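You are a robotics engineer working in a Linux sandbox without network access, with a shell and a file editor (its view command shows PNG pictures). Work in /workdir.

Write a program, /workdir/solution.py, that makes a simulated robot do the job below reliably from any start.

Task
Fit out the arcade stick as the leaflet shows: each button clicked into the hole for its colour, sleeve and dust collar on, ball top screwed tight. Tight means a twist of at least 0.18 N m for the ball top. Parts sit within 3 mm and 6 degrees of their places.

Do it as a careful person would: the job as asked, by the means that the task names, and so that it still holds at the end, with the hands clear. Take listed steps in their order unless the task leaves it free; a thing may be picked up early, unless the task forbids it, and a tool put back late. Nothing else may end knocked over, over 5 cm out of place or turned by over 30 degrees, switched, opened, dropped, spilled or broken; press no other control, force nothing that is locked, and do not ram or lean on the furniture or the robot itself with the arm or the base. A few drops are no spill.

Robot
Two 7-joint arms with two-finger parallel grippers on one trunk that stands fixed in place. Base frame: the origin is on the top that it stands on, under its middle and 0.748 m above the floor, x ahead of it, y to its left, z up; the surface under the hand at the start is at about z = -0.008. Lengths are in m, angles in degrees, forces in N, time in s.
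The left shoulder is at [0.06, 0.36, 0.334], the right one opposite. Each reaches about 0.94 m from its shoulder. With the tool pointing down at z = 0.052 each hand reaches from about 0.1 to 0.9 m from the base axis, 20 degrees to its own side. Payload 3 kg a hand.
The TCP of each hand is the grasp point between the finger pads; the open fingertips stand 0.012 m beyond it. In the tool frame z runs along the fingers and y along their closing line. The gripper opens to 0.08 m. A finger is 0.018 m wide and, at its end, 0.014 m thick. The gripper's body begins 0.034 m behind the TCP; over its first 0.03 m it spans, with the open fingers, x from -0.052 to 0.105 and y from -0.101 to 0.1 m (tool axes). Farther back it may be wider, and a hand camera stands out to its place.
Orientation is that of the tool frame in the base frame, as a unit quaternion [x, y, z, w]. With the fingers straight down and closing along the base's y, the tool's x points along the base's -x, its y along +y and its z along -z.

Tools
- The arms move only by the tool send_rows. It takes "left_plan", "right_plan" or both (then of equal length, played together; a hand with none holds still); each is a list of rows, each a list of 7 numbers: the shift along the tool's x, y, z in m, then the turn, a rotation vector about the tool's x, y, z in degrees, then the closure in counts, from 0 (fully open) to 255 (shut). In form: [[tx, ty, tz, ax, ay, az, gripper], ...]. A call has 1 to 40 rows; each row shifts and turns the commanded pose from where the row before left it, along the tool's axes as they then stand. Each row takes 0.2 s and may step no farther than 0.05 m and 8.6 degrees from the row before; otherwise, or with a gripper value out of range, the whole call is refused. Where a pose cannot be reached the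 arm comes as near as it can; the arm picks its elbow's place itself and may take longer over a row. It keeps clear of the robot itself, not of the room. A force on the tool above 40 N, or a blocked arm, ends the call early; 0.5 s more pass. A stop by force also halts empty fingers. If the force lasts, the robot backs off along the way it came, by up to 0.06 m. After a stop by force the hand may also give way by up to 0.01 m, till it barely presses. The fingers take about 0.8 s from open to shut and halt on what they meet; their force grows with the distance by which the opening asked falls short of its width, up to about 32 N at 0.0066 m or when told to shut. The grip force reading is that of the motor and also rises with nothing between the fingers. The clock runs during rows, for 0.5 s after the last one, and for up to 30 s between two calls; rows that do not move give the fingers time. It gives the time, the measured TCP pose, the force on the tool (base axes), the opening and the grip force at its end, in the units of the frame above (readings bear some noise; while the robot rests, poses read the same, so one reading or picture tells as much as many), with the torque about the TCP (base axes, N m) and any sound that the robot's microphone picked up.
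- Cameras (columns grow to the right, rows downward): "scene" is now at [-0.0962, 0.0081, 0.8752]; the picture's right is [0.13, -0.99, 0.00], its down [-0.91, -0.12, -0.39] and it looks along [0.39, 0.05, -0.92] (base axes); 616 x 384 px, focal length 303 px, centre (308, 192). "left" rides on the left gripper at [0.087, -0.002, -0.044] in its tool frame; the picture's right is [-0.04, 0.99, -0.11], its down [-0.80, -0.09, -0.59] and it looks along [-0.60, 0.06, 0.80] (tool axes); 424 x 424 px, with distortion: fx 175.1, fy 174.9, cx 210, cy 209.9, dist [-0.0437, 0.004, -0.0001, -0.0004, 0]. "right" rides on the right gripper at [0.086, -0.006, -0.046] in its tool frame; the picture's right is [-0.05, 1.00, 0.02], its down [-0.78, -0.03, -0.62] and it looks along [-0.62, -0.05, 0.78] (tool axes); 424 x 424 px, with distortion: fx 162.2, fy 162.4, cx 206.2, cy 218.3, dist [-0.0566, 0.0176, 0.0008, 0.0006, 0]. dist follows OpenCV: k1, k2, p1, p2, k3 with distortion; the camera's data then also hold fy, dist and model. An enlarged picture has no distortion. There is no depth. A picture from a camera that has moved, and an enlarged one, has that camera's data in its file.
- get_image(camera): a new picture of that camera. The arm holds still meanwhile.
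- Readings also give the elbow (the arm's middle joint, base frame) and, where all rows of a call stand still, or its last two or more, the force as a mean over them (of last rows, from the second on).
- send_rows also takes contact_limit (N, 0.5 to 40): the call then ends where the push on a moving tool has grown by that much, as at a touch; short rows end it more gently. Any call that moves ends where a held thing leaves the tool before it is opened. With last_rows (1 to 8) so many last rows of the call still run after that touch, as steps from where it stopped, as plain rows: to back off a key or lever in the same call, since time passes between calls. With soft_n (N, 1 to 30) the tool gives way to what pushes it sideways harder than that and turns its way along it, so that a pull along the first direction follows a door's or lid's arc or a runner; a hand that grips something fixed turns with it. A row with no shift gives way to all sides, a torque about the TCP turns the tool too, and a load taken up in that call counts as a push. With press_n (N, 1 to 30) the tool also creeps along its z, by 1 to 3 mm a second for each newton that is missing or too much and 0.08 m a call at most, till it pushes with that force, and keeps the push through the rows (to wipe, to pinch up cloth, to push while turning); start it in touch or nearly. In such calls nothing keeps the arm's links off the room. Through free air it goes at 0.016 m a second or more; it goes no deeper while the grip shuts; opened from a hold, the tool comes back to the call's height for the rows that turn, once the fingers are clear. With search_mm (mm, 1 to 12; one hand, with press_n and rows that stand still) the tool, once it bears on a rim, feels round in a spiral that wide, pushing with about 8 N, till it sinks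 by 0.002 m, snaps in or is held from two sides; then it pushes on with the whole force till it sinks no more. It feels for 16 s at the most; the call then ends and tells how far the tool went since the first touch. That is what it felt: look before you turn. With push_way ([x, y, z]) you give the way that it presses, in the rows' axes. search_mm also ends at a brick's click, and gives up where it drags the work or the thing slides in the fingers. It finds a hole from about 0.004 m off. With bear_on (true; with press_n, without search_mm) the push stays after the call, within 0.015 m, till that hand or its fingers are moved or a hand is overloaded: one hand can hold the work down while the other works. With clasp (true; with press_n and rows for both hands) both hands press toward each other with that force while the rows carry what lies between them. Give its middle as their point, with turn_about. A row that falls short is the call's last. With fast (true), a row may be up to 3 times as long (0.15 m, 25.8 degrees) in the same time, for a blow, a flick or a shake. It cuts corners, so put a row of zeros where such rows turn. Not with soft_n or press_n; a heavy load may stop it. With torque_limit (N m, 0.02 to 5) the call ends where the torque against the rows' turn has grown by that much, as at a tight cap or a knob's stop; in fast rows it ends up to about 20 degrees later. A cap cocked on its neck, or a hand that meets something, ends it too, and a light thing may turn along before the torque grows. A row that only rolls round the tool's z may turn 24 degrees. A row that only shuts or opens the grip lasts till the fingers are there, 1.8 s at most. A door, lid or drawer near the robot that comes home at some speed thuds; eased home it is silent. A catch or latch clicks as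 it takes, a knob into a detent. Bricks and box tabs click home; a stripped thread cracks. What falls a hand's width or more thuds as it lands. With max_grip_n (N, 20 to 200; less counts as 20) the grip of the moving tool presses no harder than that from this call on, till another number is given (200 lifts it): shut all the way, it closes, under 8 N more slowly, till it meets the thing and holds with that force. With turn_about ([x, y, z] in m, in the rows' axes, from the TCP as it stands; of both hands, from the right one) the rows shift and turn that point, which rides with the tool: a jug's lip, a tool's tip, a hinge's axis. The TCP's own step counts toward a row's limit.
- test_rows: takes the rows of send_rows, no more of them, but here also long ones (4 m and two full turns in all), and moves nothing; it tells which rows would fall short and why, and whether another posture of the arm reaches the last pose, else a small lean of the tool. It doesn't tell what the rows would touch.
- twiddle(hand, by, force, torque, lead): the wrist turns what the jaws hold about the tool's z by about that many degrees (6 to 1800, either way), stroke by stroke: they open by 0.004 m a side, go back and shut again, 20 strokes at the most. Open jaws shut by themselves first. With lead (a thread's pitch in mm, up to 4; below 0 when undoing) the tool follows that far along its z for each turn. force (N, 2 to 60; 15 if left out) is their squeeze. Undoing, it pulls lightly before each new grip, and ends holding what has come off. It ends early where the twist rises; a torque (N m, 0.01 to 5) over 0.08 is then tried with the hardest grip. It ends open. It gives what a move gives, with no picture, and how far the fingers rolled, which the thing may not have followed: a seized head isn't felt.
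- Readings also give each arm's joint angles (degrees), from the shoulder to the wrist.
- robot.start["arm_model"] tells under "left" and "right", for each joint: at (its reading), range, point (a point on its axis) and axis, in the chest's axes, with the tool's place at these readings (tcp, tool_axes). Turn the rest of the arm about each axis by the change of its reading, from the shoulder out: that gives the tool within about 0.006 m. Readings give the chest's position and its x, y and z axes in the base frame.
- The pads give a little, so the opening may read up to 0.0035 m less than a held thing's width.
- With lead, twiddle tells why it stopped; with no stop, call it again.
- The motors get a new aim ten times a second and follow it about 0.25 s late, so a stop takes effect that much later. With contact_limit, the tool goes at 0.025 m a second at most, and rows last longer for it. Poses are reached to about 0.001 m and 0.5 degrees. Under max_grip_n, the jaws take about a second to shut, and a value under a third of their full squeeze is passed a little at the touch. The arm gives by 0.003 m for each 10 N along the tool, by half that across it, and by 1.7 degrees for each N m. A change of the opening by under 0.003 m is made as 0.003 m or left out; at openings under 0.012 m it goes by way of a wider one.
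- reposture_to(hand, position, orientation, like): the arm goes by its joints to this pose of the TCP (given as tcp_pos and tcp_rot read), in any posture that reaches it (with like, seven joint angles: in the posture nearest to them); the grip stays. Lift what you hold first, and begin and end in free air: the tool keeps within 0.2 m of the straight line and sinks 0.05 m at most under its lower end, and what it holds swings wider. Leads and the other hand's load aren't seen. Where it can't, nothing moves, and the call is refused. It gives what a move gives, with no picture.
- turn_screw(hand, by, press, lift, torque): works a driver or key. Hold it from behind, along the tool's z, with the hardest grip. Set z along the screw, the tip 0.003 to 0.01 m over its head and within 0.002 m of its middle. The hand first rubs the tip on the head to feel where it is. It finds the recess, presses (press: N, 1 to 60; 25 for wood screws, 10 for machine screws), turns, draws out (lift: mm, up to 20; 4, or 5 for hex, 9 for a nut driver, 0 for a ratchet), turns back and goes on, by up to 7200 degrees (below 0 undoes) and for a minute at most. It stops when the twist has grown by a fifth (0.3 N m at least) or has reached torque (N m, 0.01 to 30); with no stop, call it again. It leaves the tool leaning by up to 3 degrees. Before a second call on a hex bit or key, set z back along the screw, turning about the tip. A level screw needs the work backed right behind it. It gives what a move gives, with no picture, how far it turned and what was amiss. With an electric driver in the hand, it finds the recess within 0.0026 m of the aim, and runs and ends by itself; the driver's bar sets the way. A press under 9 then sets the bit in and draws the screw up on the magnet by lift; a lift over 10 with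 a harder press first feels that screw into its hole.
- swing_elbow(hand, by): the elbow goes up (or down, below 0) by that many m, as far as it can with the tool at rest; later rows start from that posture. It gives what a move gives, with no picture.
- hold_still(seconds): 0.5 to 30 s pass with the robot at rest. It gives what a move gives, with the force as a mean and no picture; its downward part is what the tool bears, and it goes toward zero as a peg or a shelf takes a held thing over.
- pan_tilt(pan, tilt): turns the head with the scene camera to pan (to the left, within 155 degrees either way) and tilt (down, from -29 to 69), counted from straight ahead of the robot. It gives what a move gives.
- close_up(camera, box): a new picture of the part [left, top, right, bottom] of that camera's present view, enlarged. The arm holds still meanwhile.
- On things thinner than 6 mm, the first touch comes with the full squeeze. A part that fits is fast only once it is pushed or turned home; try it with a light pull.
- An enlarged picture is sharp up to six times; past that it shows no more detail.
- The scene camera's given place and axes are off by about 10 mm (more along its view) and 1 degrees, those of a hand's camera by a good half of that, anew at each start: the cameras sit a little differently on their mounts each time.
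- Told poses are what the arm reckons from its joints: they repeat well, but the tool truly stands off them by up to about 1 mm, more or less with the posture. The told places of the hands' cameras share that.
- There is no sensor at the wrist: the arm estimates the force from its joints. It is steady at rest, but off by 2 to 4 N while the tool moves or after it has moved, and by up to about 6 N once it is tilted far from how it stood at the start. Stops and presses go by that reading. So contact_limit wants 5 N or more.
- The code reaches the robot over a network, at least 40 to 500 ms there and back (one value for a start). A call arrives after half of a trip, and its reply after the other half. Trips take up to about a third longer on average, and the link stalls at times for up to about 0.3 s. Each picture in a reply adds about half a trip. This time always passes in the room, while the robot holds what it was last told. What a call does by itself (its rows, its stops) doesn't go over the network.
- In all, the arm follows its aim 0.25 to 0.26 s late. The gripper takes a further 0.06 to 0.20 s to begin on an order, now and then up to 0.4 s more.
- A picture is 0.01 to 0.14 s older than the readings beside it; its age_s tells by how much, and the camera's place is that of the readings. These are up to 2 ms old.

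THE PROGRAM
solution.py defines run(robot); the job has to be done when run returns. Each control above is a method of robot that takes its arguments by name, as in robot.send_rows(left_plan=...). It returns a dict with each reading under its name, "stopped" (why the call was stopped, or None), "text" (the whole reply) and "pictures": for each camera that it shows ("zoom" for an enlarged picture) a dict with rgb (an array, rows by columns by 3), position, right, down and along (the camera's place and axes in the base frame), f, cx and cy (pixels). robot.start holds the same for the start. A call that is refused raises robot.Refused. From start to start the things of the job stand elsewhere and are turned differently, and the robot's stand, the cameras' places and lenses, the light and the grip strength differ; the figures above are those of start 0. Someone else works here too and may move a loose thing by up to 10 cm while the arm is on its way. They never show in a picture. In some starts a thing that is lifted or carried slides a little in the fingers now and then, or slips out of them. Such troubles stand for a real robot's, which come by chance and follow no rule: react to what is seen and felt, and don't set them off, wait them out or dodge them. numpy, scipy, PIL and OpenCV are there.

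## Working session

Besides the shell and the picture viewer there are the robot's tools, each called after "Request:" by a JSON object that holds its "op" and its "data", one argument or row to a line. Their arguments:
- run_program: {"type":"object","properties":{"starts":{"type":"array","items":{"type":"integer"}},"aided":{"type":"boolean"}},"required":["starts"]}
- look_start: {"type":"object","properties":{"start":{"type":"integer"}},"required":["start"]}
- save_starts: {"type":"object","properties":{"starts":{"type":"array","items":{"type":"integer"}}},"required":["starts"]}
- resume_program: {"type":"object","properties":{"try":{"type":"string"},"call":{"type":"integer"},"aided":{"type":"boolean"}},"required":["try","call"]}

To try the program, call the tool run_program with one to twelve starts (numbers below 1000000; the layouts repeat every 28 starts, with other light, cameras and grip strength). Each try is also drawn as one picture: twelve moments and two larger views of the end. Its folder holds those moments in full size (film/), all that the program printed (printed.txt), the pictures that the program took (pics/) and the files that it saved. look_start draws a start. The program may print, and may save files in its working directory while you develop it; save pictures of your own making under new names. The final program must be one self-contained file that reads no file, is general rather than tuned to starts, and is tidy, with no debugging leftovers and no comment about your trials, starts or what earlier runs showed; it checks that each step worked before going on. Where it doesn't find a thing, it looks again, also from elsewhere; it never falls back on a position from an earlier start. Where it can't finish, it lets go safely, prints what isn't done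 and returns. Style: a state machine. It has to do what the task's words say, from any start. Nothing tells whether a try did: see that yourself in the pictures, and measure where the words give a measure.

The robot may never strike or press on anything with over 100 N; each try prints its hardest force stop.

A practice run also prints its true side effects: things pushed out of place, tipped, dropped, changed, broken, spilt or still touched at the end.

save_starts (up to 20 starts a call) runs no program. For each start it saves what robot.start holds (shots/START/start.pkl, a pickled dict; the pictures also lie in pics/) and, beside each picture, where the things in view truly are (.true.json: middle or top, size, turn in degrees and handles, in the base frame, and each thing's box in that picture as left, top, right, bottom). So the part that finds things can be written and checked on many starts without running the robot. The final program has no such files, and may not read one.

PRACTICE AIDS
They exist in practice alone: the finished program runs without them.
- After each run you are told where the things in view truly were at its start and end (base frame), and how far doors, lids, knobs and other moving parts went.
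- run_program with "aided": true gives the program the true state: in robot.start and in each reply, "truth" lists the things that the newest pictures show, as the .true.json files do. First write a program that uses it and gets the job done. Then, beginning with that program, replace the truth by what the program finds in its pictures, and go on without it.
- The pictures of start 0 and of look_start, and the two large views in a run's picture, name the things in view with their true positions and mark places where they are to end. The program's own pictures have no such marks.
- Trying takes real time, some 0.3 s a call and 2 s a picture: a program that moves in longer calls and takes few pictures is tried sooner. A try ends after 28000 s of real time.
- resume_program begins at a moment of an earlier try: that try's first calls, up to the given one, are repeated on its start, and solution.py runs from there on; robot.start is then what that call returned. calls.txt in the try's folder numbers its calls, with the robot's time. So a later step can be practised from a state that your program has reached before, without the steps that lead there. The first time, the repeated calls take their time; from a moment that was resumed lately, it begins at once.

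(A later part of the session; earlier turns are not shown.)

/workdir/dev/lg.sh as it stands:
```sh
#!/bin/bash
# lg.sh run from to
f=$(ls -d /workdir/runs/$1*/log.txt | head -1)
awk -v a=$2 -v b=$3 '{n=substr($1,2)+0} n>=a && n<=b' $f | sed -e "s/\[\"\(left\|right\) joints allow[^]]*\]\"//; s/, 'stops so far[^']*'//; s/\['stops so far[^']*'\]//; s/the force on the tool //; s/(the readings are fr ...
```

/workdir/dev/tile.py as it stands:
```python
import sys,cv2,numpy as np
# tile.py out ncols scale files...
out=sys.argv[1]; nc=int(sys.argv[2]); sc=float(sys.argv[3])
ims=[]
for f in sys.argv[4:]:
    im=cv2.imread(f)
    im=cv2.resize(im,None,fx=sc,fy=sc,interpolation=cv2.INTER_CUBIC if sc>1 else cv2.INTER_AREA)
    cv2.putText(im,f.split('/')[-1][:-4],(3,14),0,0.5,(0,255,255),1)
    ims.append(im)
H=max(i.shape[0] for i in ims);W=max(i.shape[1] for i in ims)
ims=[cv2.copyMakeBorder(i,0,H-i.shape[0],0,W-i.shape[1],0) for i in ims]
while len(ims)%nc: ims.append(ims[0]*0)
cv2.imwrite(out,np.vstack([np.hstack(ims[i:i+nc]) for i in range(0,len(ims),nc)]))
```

```bash
cd /workdir/dev; ./lg.sh 025_start1 355 440 170 | grep -a -v "found \(sleeve\|collar\|ball\)\|\. repo\|test" | head -90
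```

```text
[355] . send r 19 t 581.3 [292. 300.8 101.6] F [-0.4 -1. -0.8] Mz -0.09 op 0.0 row 7 : the held thing left the tool 
[355] PRINT carry: stopped in row 7 (right hand): the held thing left the tool
[356] . send r 2 t 582.7 [292. 300.8 101.5] F [-0.2 -0.2 0.1] Mz -0.03 op 0.0 
[357] . send r 1 t 583.8 [292. 300.9 102.6] F [ 0.2 1.1 -0.5] Mz -0.05 op 0.0 
[371] fit follow_case case s 1.00 moved [ 0.1 -0. 0. ] 0.15
[371] found green button [332.3 351.9 13. ] tilt 180.0 s 0.90 err [-1.7 -0.1 -0. ] truetilt 180
[371] fit is_seated green button [350.6 147.8 40.9] tilt 0.1 s 0.45 err [ 69.6 -62.2 -1.1] truetilt 0 moved [-0.5 0.6 -3. ]
[371] STATE -> search cpu 3.0
[371] STATE -> choose cpu 0.0
[371] STATE -> approach cpu 0.2
[371] stance Step(kind='green button', hole=4) right cost 133.8 pitch -10 yaw -150 [332.3 351.9 16. ]
[376] . send r 2 t 613.4 [332.4 351.2 102.7] F [ 0.4 -1.2 1.3] Mz -0.17 op 0.0452 
[377] found green button [332.8 352. 12.6] tilt 180.0 s 0.77 err [-1.2 -0. -0.4] truetilt 180
[378] STATE -> grasp cpu 1.4
[379] . send r 5 t 616.9 [332.9 351.6 49.7] F [1. 0.3 0.7] Mz -0.21 op 0.0452 
[380] . send r 12 {'contact_limit': 6} t 620.3 [332.7 351.2 16.4] F [ 0.8 -1.5 2.3] Mz -0.03 op 0.0452 
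[381] . send r 2 t 621.8 [332.9 351.2 16.6] F [ 0.8 -1.5 2.3] Mz -0.02 op 0.0294 
[382] . send r 8 t 625.1 [332.2 352.3 101.9] F [-0.8 -1.5 -0.6] Mz -0.15 op 0.0294 
[382] STATE -> carry cpu 0.0
[383] fit check_grip green button [332.5 352.8 98.6] tilt 179.8 s 0.54 err [-1.5 0.8 0.6] truetilt 180 moved [ 0. 0.4 -0.7]
[383] fit check_grip green button [334.2 353.3 98.8] tilt 178.4 s 0.97 err [0.2 1.3 0.8] truetilt 180 moved [ 1.7 0.8 -1.2]
[383] STATE -> set_down cpu 0.0
[384] . REFUSED reposture_to {'position': [0.252, 0.429, 0.111], 'like': [56.72, 65.272, 24.737, 58.504, 15.559, 51.676, -26.496]} right it found no way there; nothing mo
[386] . REFUSED reposture_to {'position': [0.262, 0.457, 0.102], 'like': [59.239, 63.843, 21.974, 66.709, 50.918, 28.252, 82.608]} right it found no way there; nothing mo
[388] . send r 29 t 641.3 [261.4 456.7 102.5] F [-0.5 -1. 1.7] Mz -0.07 op 0.0294 
[390] . send r 19 {'contact_limit': 6} t 646.4 [261.5 456.8 28.1] F [ 1.4 -3.1 2.4] Mz -0.03 op 0.0294 
[391] . send r 14 {'contact_limit': 6} t 649.7 [261.9 456.6 18.4] F [-0.3 -2.6 3.6] Mz -0.19 op 0.0294 row 12 : changed by as much as was asked 
[392] . send r 2 t 651.2 [261.9 456.6 18.3] F [-0.2 -2.4 2.9] Mz -0.18 op 0.0374 
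[393] . send r 9 t 654.0 [261.8 456.8 102.8] F [ 0.9 -1.2 0.4] Mz -0.09 op 0.0374 
[393] STATE -> choose cpu 4.0
[393] STATE -> approach cpu 3.5
[393] stance Step(kind='green button', hole=4) right cost 9.7 pitch 30 yaw -90 [260. 460. 24.]
[396] . send r 2 t 667.3 [259.7 460. 101.8] F [-1.1 -2.8 4.1] Mz -0.07 op 0.0454 
[398] STATE -> choose cpu 1.1
[398] STATE -> recover cpu 0.0
[399] . send r 2 t 670.8 [259.7 460. 101.8] F [-1.1 -2.8 4.2] Mz -0.08 op 0.0454 
[400] . send r 1 t 672.0 [259.7 460. 101.8] F [-1.1 -2.7 4.1] Mz -0.08 op 0.0454 
[415] fit follow_case case s 1.00 moved [ 0.1 -0. 0. ] 0.16
[415] fit is_seated green button [351. 146.5 41. ] tilt 0.1 s 0.33 err [ 70. -63.5 -1. ] truetilt 0 moved [-0.1 -0.7 -2.9]
[415] STATE -> search cpu 3.4
[421] found green button [251.4 474.1 12.8] tilt 180.0 s 0.90 err [-0.6 0.1 -0.2] truetilt 180
[421] STATE -> choose cpu 2.0
[421] STATE -> approach cpu 0.6
[421] stance Step(kind='green button', hole=4) right cost 117.9 pitch 50 yaw -60 [251.4 474.1 17.2]
[423] . send r 2 t 710.6 [251.5 474.1 102.2] F [-1. -2.3 2.9] Mz -0.2 op 0.0454 
[424] found green button [251.7 474.1 12.7] tilt 180.0 s 0.90 err [-0.3 0.1 -0.3] truetilt 180
[425] STATE -> grasp cpu 0.6
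[426] . send r 5 t 714.1 [251.2 474.4 50.7] F [ 0.6 -2. 2.7] Mz 0.05 op 0.0454 
[427] . send r 12 {'contact_limit': 6} t 717.4 [251.1 473.7 16.3] F [ 0.4 -2. 3.6] Mz -0.12 op 0.0454 
[428] . send r 2 t 719.1 [251.2 473.8 16.6] F [ 0.5 -1.9 3.7] Mz -0.13 op 0.0297 
[429] . send r 8 t 721.6 [251. 474. 101.8] F [ 1.6 -1.5 1.5] Mz -0.1 op 0.0297 
[429] STATE -> carry cpu 0.0
[430] fit check_grip green button [251.3 473.9 97.9] tilt 180.0 s 0.97 err [-0.7 -0.1 -0.1] truetilt 180 moved [-0.2 -0.3 -0.2]
[430] fit check_grip green button [251.3 473.9 97.9] tilt 179.5 s 1.00 err [-0.7 -0.1 -0.1] truetilt 180 moved [-0.2 -0.3 -0.2]
[430] STATE -> set_down cpu 0.0
[433] PRINT set_down: the arm can't go down there
[434] . send r 2 t 732.9 [260. 456.1 102.4] F [0.3 0.2 2.6] Mz -0.06 op 0.0297 
[435] . send r 1 t 734.0 [260. 456.1 102.4] F [0.3 0.2 2.6] Mz -0.06 op 0.0297 
[435] STATE -> carry cpu 0.0
[436] fit check_grip green button [259.8 460.4 100.8] tilt 107.9 s 0.88 err [-1.2 1.4 -0.2] truetilt 108 moved [-0.2 -0.1 0.8]
[436] fit check_grip green button [259.8 461. 100.6] tilt 106.9 s 1.00 err [-1.2 2. -0.4] truetilt 108 moved [-0.7 -0. 1.2]
[436] STATE -> set_down cpu 0.0
[437] PRINT set_down: the arm can't go down there
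[438] . send r 2 t 740.2 [260. 456.1 102.4] F [0.2 0.2 2.5] Mz -0.06 op 0.0297 
[439] . send r 1 t 741.3 [260. 456.1 102.4] F [0.3 0.2 2.5] Mz -0.06 op 0.0297 
[439] STATE -> carry cpu 0.0
[440] fit check_grip green button [259.8 461. 100.6] tilt 106.9 s 1.00 err [-1.2 2. -0.4] truetilt 108 moved [-0. -0. 0.]
[440] fit check_grip green button [259.8 461.1 100.6] tilt 107.2 s 1.00 err [-1.2 2.1 -0.4] truetilt 108 moved [-0.1 0. 0.1]
[440] STATE -> set_down cpu 0.0
```

```bash
cd /workdir/dev; ./lg.sh 025_start0 385 470 150 | grep -a -v "\. send\|test" | head -70; ls ../runs/025_start0/pics | sed -n '300,330p' | tr '\n' ' '
```

```text
[385] . repo r 0 t 617.5 [ 449.8 -280.3 550.1] F [0.9 0.6 0.7] Mz -0.13 op 0.0 [ -8 -28 14 114 6 94 5] 
[395] found collar [324.2 -46.9 -2. ] tilt 0.0 s 0.90 err [ 1.2 0.1 -0. ] truetilt 0
[395] found ball top [430.1 -33. 9.4] tilt 0.0 s 0.86 err [ 0.1 -0. 0.4] truetilt 0
[395] fit is_seated sleeve [270.1 275. 59.5] tilt 0.0 s 0.27 moved [-0.6 1. 1.4]
[395] STATE -> search cpu 3.1
[396] . repo r 0 t 628.3 [ 449.2 -192.2 316.6] F [ 0.5 -0.2 0.7] Mz -0.38 op 0.0 [ -1 3 20 116 8 97 36] 
[397] . repo r 0 t 630.1 [ 312.1 -128.3 133.6] F [ 1.8 -1. -1.5] Mz -0.43 op 0.0 [ 10 34 23 119 10 101 67] 
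[398] . repo r 0 t 632.0 [362.5 124.3 103.4] F [-0.6 -1.7 0.1] Mz -0.32 op 0.0 [34 45 22 89 3 84 79] 
[399] . repo r 0 t 633.8 [264.5 389.8 158.1] F [ 0.7 -1. 0.3] Mz -0.27 op 0.0 [58 57 23 60 -4 65 91] 
[400] found sleeve [202.2 299.2 51.8] tilt 90.0 s 0.58 
[401] . repo r 0 t 637.8 [309.1 294.7 164. ] F [-0.8 1.3 1.3] Mz -0.09 op 0.0 [56 38 15 90 -4 54 -5] 
[402] . repo r 0 t 641.0 [353.9 147.5 166.2] F [-0.4 0.9 2.4] Mz -0.1 op 0.0 [ 52 19 8 119 -4 42 -100] 
[404] . repo r 0 t 644.2 [253. 93.6 88.8] F [0. 1.8 0.3] Mz -0.11 op 0.0 [ 30 26 35 128 -16 47 -46] 
[405] . repo r 0 t 646.5 [164.7 59. 96. ] F [0.7 0.9 0.8] Mz -0.2 op 0.0 [ 8 33 62 136 -28 52 8] 
[406] . repo r 0 t 648.8 [120.8 40.7 158.3] F [-0.3 0.3 0. ] Mz -0.09 op 0.0 [-13 38 88 144 -36 56 59] 
[407] found sleeve [ 67.4 -23.3 5.7] tilt 0.0 s 0.64 err [ -8.6 -26.3 -0.3] truetilt 0
[408] . repo r 0 t 651.6 [176. 148.8 179.9] F [-1.2 -1. 1.3] Mz -0.17 op 0.0 [ 5 50 76 117 -34 70 19] 
[409] . repo r 0 t 653.8 [215.9 214.1 137.1] F [ 0.6 -0.1 1.3] Mz -0.04 op 0.0 [ 24 59 60 90 -27 83 -24] 
[410] . repo r 0 t 655.7 [205.6 449. 187.9] F [ 0.3 -0.8 -0.4] Mz -0.23 op 0.0 [ 46 74 63 55 -35 61 -59] 
[412] . repo r 0 t 658.8 [271.4 309.9 202.2] F [-0.1 0.4 0.5] Mz -0.11 op 0.0 [ 34 52 52 79 -26 71 -25] 
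[413] . repo r 0 t 660.8 [353. 93.7 195.7] F [-0.4 0.6 0.9] Mz -0.15 op 0.0 [ 20 31 44 104 -20 82 10] 
[414] . repo r 0 t 662.6 [484.3 -94.5 372.7] F [-0.4 0.8 -0.6] Mz -0.07 op 0.0 [ 6 1 29 109 -6 88 7] 
[415] . repo r 0 t 664.5 [ 449.6 -280.4 549.9] F [0.5 0.7 0.6] Mz -0.08 op 0.0 [ -8 -28 14 113 6 94 5] 
[416] . repo l 0 t 665.7 [449.7 279.9 550. ] F [-1.1 -0.2 -1.8] Mz 0.06 op 0.0 [ -8 -28 14 114 6 94 5] 
[417] . repo r 0 t 667.0 [ 449.6 -279.9 550. ] F [0.7 0.1 0.5] Mz -0.05 op 0.0 [ -8 -28 14 114 6 94 5] 
[418] . repo l 0 t 668.2 [449.7 279.9 550. ] F [-0.8 -0.1 -2. ] Mz 0.05 op 0.0 [ -8 -28 14 114 6 94 5] 
[419] . repo r 0 t 669.4 [ 449.6 -279.9 550. ] F [0.8 0.2 0.5] Mz -0.05 op 0.0 [ -8 -28 14 114 6 94 5] 
[420] . repo l 0 t 670.5 [449.7 279.9 550. ] F [-1. 0. -1.9] Mz 0.06 op 0.0 [ -8 -28 14 114 6 94 5] 
[421] . repo r 0 t 671.7 [ 449.6 -279.9 550. ] F [0.8 0.2 0.5] Mz -0.06 op 0.0 [ -8 -28 14 114 6 94 5] 
[422] . repo l 0 t 673.6 [437.2 252.5 494.8] F [ 1.9 -1.6 0.7] Mz 0.05 op 0.0 [-30 -39 33 124 18 88 26] 
[423] . repo l 0 t 675.2 [445.5 275.9 389.5] F [ 0.4 -1.4 -1. ] Mz 0.03 op 0.0 [-48 -47 51 135 27 81 50] 
[424] . repo l 0 t 676.8 [428.8 373. 259.6] F [-1.3 -2. -2.4] Mz -0.03 op 0.0 [-71 -57 71 146 37 74 71] 
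[425] . repo l 0 t 678.4 [325.9 510.8 152.1] F [-0.9 -0.8 -1.4] Mz -0.27 op 0.0 [-94 -68 90 157 49 68 92] 
[427] . repo l 0 t 680.9 [429.4 377.1 259.1] F [ 0.5 -0.4 -0.8] Mz -0.2 op 0.0 [-71 -55 70 146 36 73 72] 
[428] . repo l 0 t 682.5 [448. 280.5 386.4] F [ 0. 0.7 -2.8] Mz -0.05 op 0.0 [-50 -47 52 135 27 81 49] 
[429] . repo l 0 t 684.0 [439.9 255.4 492.1] F [-0.4 0.7 -2.6] Mz -0.04 op 0.0 [-30 -38 33 124 18 87 26] 
[430] . repo l 0 t 685.6 [450.4 280.3 549.7] F [-1.5 -1.4 -1.7] Mz -0.06 op 0.0 [ -8 -28 14 114 7 93 5] 
[431] . repo r 0 t 686.9 [ 449.8 -280.1 550.3] F [0.4 0.1 0.9] Mz -0.06 op 0.0 [ -8 -28 14 114 6 94 5] 
[432] . repo l 0 t 688.1 [450.2 280.3 549.7] F [-1.5 -1.8 -1.2] Mz -0.06 op 0.0 [ -8 -28 14 114 7 93 5] 
[433] . repo r 0 t 690.5 [ 452.9 -198.6 328.8] F [0.1 0. 2.1] Mz -0.18 op 0.0 [ -6 -5 34 122 -11 89 -47] 
[434] . repo r 0 t 692.8 [ 353. -115.5 177.6] F [-0.3 0.3 0.9] Mz -0.07 op 0.0 [ -9 16 58 131 -27 84 -100] 
[435] . repo r 0 t 695.0 [200.5 -29.6 137.3] F [ 0.2 -0.3 1. ] Mz 0.07 op 0.0 [ -12 39 83 140 -45 78 -151] 
[436] . repo r 0 t 697.2 [ 56.8 33.9 223. ] F [ 0.4 -0.6 0.2] Mz -0.15 op 0.0 [ -14 61 106 149 -62 73 -203] 
[437] found collar [-83.2 -8.8 -2. ] tilt 0.0 s 0.70 err [-406.2 38.2 0. ] truetilt 0
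[438] . repo r 0 t 700.2 [200.9 -30.1 138. ] F [-2.7 0.4 1.9] Mz 0.04 op 0.0 [ -12 39 83 140 -45 78 -151] 
[439] . repo r 0 t 702.5 [ 353.8 -115.7 178.5] F [-2.6 0.5 1.1] Mz 0.05 op 0.0 [ -10 16 59 132 -27 83 -100] 
[440] . repo r 0 t 704.7 [ 453.6 -198.8 329.2] F [-0.6 0.9 0.5] Mz -0.19 op 0.0 [-13 -6 41 122 -10 88 -47] 
[441] . repo r 0 t 706.9 [ 449.8 -280. 550.3] F [-0.9 -0.1 0.8] Mz -0.13 op 0.0 [ -8 -28 14 114 7 94 5] 
[442] . repo l 0 t 709.4 [567. 188.6 435.1] F [-0.8 -2. -0.7] Mz -0.02 op 0.0 [ 19 -4 0 108 0 77 36] 
[443] . repo l 0 t 711.3 [605.4 43.9 269.9] F [-0.6 0.6 -2.6] Mz -0.05 op 0.0 [ 48 20 -17 102 -6 61 66] 
[444] . repo l 0 t 713.0 [578.1 34.3 154.6] F [-0.9 -2.7 0. ] Mz -0.1 op 0.0 [ 71 35 -37 106 -5 55 85] 
[445] . repo l 0 t 714.7 [570.3 17.2 154. ] F [ 1. -1.4 -1.1] Mz 0.04 op 0.0 [ 96 51 -59 109 -3 49 104] 
[447] . repo l 0 t 717.4 [578.6 34.2 155.2] F [-0.1 -0.2 -1.4] Mz -0.19 op 0.0 [ 70 34 -36 105 -6 56 86] 
[448] . repo l 0 t 719.1 [583.2 121.1 275.2] F [ 0.1 -1.4 -0.6] Mz -0.14 op 0.0 [ 44 14 -19 108 -2 68 59] 
[449] . repo l 0 t 721.0 [545.4 216.8 432. ] F [-0.2 -0.3 -2.4] Mz -0.04 op 0.0 [ 20 -7 -5 111 2 81 32] 
[450] . repo l 0 t 722.8 [450.2 280.2 549.8] F [-0.4 -0.3 -1. ] Mz 0.0 op 0.0 [ -8 -28 14 113 6 94 5] 
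[451] . repo r 0 t 724.0 [ 450. -279.9 550.4] F [-1.2 0.7 0.9] Mz -0.19 op 0.0 [ -8 -28 14 114 7 94 5] 
[452] . repo l 0 t 725.1 [450.2 280.5 550.1] F [ 0.9 0. -0.6] Mz 0.06 op 0.0 [ -8 -28 14 114 6 94 5] 
[453] . repo r 0 t 726.4 [ 450. -279.9 550.4] F [-1.3 0.7 0.9] Mz -0.2 op 0.0 [ -8 -28 14 114 7 94 5] 
[454] . repo l 0 t 727.6 [450.2 280.5 550.1] F [ 0.8 0.2 -0.5] Mz 0.06 op 0.0 [ -8 -28 14 114 6 94 5] 
[455] . repo r 0 t 728.8 [ 449.9 -279.9 550.4] F [-1.2 0.8 0.8] Mz -0.2 op 0.0 [ -8 -28 14 114 7 94 5] 
[456] . repo l 0 t 731.0 [487.7 -32.2 419.1] F [ 1.1 0.7 -0.2] Mz 0.15 op 0.0 [ -2 -9 35 123 53 52 -4] 
[457] . repo l 0 t 733.2 [ 379.8 -121.1 254.3] F [ 1.7 -0.5 0.1] Mz 0.04 op 0.0 [ 0 8 59 132 102 12 -14] 
[458] . repo l 0 t 735.2 [ 99.9 15.1 160.3] F [ 0.7 -1.5 -1.8] Mz -0.1 op 0.0 [ 1 28 87 142 146 -30 -20] 
[459] found sleeve [164.8 49.5 -0.6] tilt 90.0 s 0.71 
[459] STATE -> choose cpu 8.8
[459] STATE -> approach cpu 0.2
[459] stance Step(kind='sleeve', hole=None) left cost 87.6 pitch -10 yaw 135 [160.2 54.1 60.6]
[460] . repo l 0 t 738.9 [ 168.1 -111.9 164. ] F [ 1.1 -0.1 -0.3] Mz -0.03 op 0.0 [-10 36 86 147 75 -1 -50] 
[461] . repo l 0 t 741.5 [ 97.7 -69.6 174.3] F [-0.4 -0.5 -0.7] Mz 0.0 op 0.0 [-21 46 86 153 2 28 -79] 
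585_zoom.png 586_zoom.json 586_zoom.png 590_zoom.json 590_zoom.png 596_scene.json 596_scene.png 597_zoom.json 597_zoom.png 598_zoom.json 598_zoom.png 599_zoom.json 599_zoom.png 600_zoom.json 600_zoom.png 601_zoom.json 601_zoom.png 602_zoom.json 602_zoom.png 603_zoom.json 603_zoom.png 604_zoom.json 604_zoom.png 605_zoom.json 605_zoom.png 609_zoom.json 609_zoom.png 615_scene.json 615_scene.png 616_zoom.json 616_zoom.png 
```

```bash
cd /workdir/dev; P=../runs/025_start0/pics; python tile.py t.png 3 1 $P/386_scene.png $P/407_zoom.png $P/437_zoom.png $P/459_zoom.png $P/400_zoom.png $P/403_zoom.png; ./lg.sh 025_start0 459 900 150 | grep -a "found sleeve\|STATE\|PRINT" | head -50
```

```text
[459] found sleeve [164.8 49.5 -0.6] tilt 90.0 s 0.71 
[459] STATE -> choose cpu 8.8
[459] STATE -> approach cpu 0.2
[465] found sleeve [75.9 3.2 5.7] tilt 0.0 s 0.89 err [-0.1 0.2 -0.3] truetilt 0
[465] STATE -> choose cpu 1.1
[465] STATE -> recover cpu 10.9
[481] STATE -> search cpu 3.5
[485] found sleeve [78. 5. 5.6] tilt 0.0 s 0.78 err [ 2. 2. -0.4] truetilt 0
[485] STATE -> choose cpu 0.5
[485] STATE -> recover cpu 11.1
[500] STATE -> search cpu 3.1
[504] found sleeve [77.8 5.1 5.6] tilt 0.0 s 0.81 err [ 1.8 2.1 -0.4] truetilt 0
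[504] STATE -> choose cpu 0.5
[504] STATE -> recover cpu 11.0
[519] STATE -> search cpu 3.3
[523] found sleeve [77.7 4.7 5.7] tilt 0.0 s 0.79 err [ 1.7 1.7 -0.3] truetilt 0
[523] STATE -> choose cpu 0.5
[523] STATE -> recover cpu 11.0
[538] STATE -> search cpu 3.1
[542] found sleeve [76.4 2.7 5.7] tilt 0.0 s 0.75 err [ 0.4 -0.3 -0.3] truetilt 0
[542] STATE -> choose cpu 0.4
[542] STATE -> recover cpu 11.2
[557] STATE -> search cpu 3.2
[561] found sleeve [77.4 4.9 5.7] tilt 0.0 s 0.79 err [ 1.4 1.9 -0.3] truetilt 0
[561] STATE -> choose cpu 0.5
[561] STATE -> recover cpu 11.0
[576] STATE -> search cpu 3.1
[580] found sleeve [77.4 4.7 5.6] tilt 0.0 s 0.82 err [ 1.4 1.7 -0.4] truetilt 0
[580] STATE -> choose cpu 0.4
[580] STATE -> recover cpu 11.1
[595] STATE -> search cpu 3.1
[599] found sleeve [77.8 4.8 5.7] tilt 0.0 s 0.81 err [ 1.8 1.8 -0.3] truetilt 0
[599] STATE -> choose cpu 0.5
[599] STATE -> recover cpu 10.9
[614] STATE -> search cpu 3.3
[618] found sleeve [78. 4.7 5.7] tilt 0.0 s 0.79 err [ 2. 1.7 -0.3] truetilt 0
[618] STATE -> choose cpu 0.6
[618] STATE -> recover cpu 10.9
[633] STATE -> search cpu 3.1
[637] found sleeve [ 67.9 -21.1 5.7] tilt 0.0 s 0.71 err [ -8.1 -24.1 -0.3] truetilt 0
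[637] STATE -> choose cpu 0.6
[637] STATE -> recover cpu 10.9
[652] STATE -> search cpu 3.2
[656] found sleeve [172.3 53. -0.6] tilt 90.0 s 0.65 err [96.3 50. -6.6] truetilt 0
[679] found sleeve [164.6 49.6 -0.6] tilt 90.0 s 0.63 
[712] found sleeve [ 200.9 -523.3 -0.6] tilt 90.0 s 0.69 
[735] STATE -> choose cpu 22.3
[735] STATE -> recover cpu 1.5
[750] STATE -> search cpu 3.2
[754] found sleeve [ 55. -27.6 5.7] tilt 0.0 s 0.67 err [-21. -30.6 -0.3] truetilt 0[ WARN:0@0.006] global loadsave.cpp:275 findDecoder imread_('../runs/025_start0/pics/386_scene.png'): can't open/read file: check file path/integrity
Traceback (most recent call last):
  File "/workdir/dev/tile.py", line 7, in <module>
    im=cv2.resize(im,None,fx=sc,fy=sc,interpolation=cv2.INTER_CUBIC if sc>1 else cv2.INTER_AREA)
cv2.error: OpenCV(4.12.0) /io/opencv/modules/imgproc/src/resize.cpp:4208: error: (-215:Assertion failed) !ssize.empty() in function 'resize'
```

View /workdir/dev/t.png

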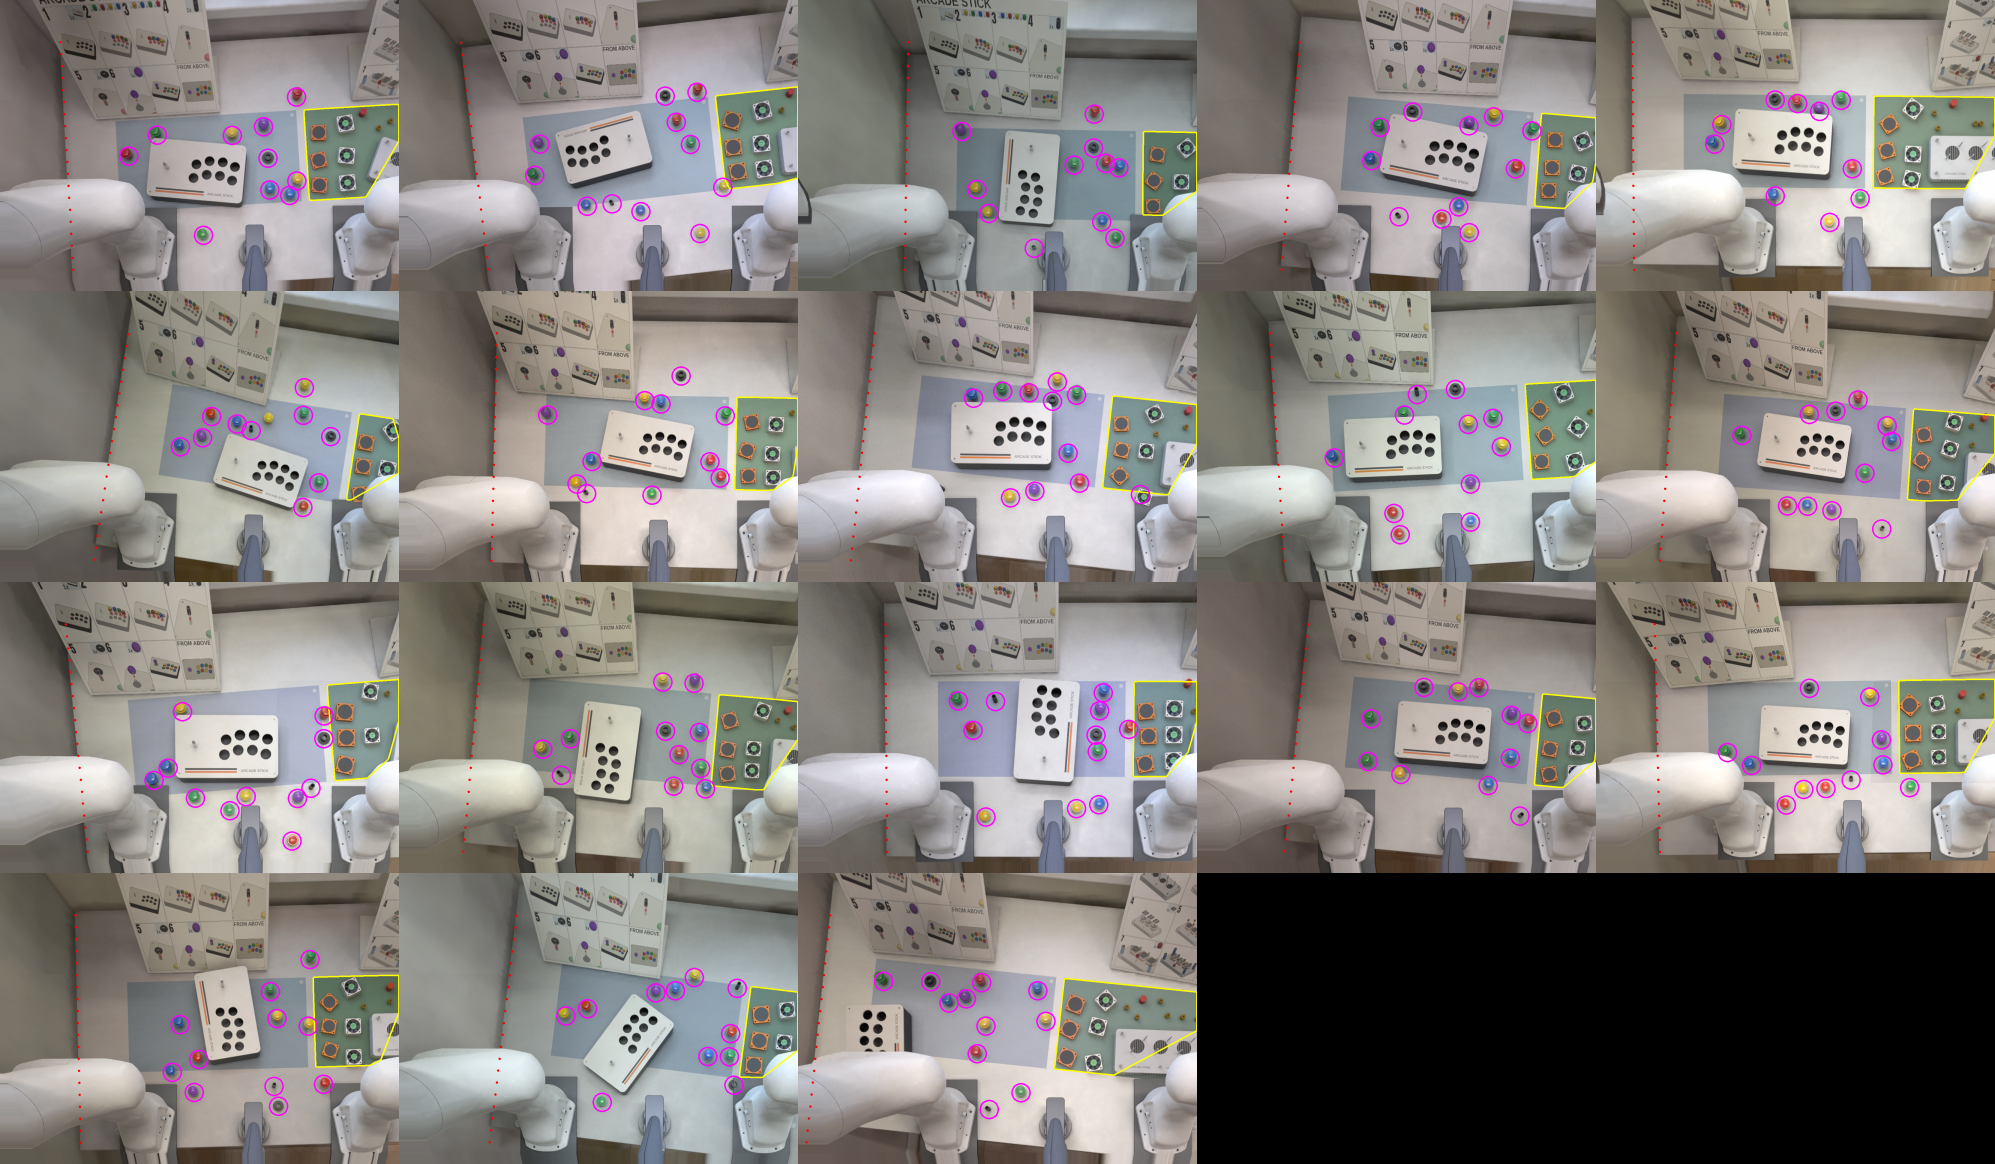

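```bash
cd /workdir/dev; P=../runs/025_start0/pics; python tile.py t.png 3 1 $P/407_zoom.png $P/437_zoom.png $P/459_zoom.png $P/465_zoom.png $P/485_zoom.png $P/637_zoom.png
```

```text
[ WARN:0@0.007] global loadsave.cpp:275 findDecoder imread_('../runs/025_start0/pics/407_zoom.png'): can't open/read file: check file path/integrity
Traceback (most recent call last):
  File "/workdir/dev/tile.py", line 7, in <module>
    im=cv2.resize(im,None,fx=sc,fy=sc,interpolation=cv2.INTER_CUBIC if sc>1 else cv2.INTER_AREA)
cv2.error: OpenCV(4.12.0) /io/opencv/modules/imgproc/src/resize.cpp:4208: error: (-215:Assertion failed) !ssize.empty() in function 'resize'
```

View /workdir/dev/t.png

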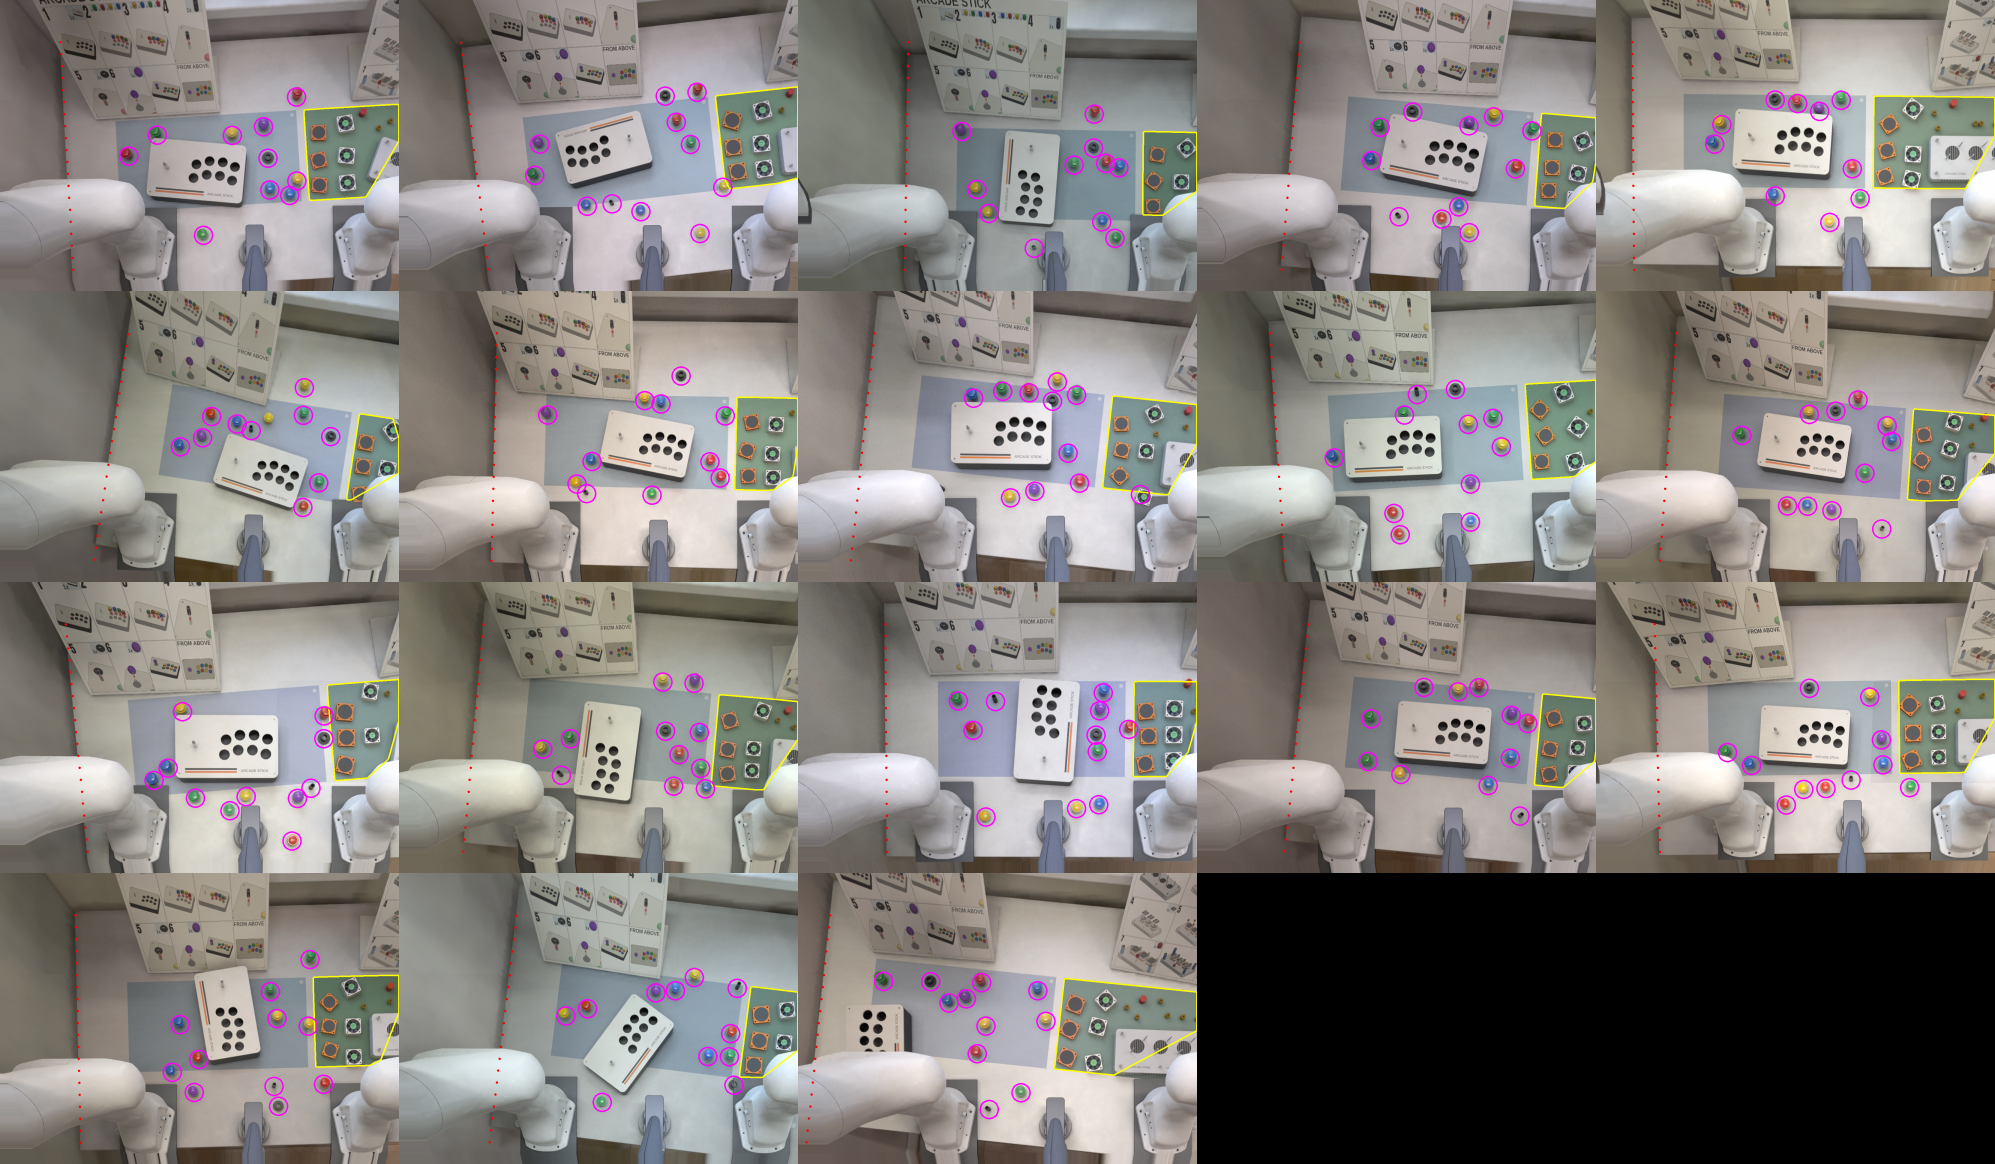

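```bash
cd /workdir/dev; ls ../runs/025_start0/pics | grep png | awk -F_ '$1>380 && $1<700 {printf "%s ", $1 substr($2,1,1)}'; echo; sed -n '400,425p' ../runs/025_start0/calls.txt | cut -c1-100
```

```text
383z 392z 399z 402z 403z 405z 410z 430s 431z 432z 433z 434z 435z 436z 437z 438z 439z 444z 447z 451z 456z 471z 483z 492z 506z 511z 512z 520s 521z 522z 523z 524z 525z 526z 527z 528z 529z 533z 539s 540z 541z 542z 543z 544z 545z 546z 547z 548z 552z 558s 559z 560z 561z 562z 563z 564z 565z 566z 567z 571z 577s 578z 579z 580z 581z 582z 583z 584z 585z 586z 590z 596s 597z 598z 599z 600z 601z 602z 603z 604z 605z 609z 615s 616z 617z 618z 619z 620z 621z 622z 623z 624z 628z 634s 635z 636z 637z 638z 639z 640z 641z 642z 643z 647z 653s 654z 655z 656z 657z 658z 659z 660z 661z 662z 666z 672s 673z 674z 675z 676z 677z 678z 679z 680z 681z 685z 691s 692z 693z 694z 695z 696z 697z 698z 699z 
400 634.1 s close_up
401 637.8 s reposture_to
402 641.0 s reposture_to
403 641.4 s close_up
404 644.2 s reposture_to
405 646.5 s reposture_to
406 648.8 s reposture_to
407 649.0 s close_up
408 651.6 s reposture_to
409 653.8 s reposture_to
410 655.7 s reposture_to
411 656.0 s close_up
412 658.8 s reposture_to
413 660.8 s reposture_to
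414 662.6 s reposture_to
415 664.5 s reposture_to
416 665.7 s reposture_to
417 667.0 s reposture_to
418 668.2 s reposture_to
419 669.4 s reposture_to
420 670.5 s reposture_to
421 671.7 s reposture_to
422 673.6 s reposture_to
423 675.2 s reposture_to
424 676.8 s reposture_to
425 678.4 s reposture_to
```

```bash
cd /workdir/dev; rm t.png; P=../runs/025_start0/pics; python tile.py t.png 3 1 $P/451_zoom.png $P/483_zoom.png $P/506_zoom.png $P/512_zoom.png $P/533_zoom.png $P/685_zoom.png
```

```text
(no output)
```

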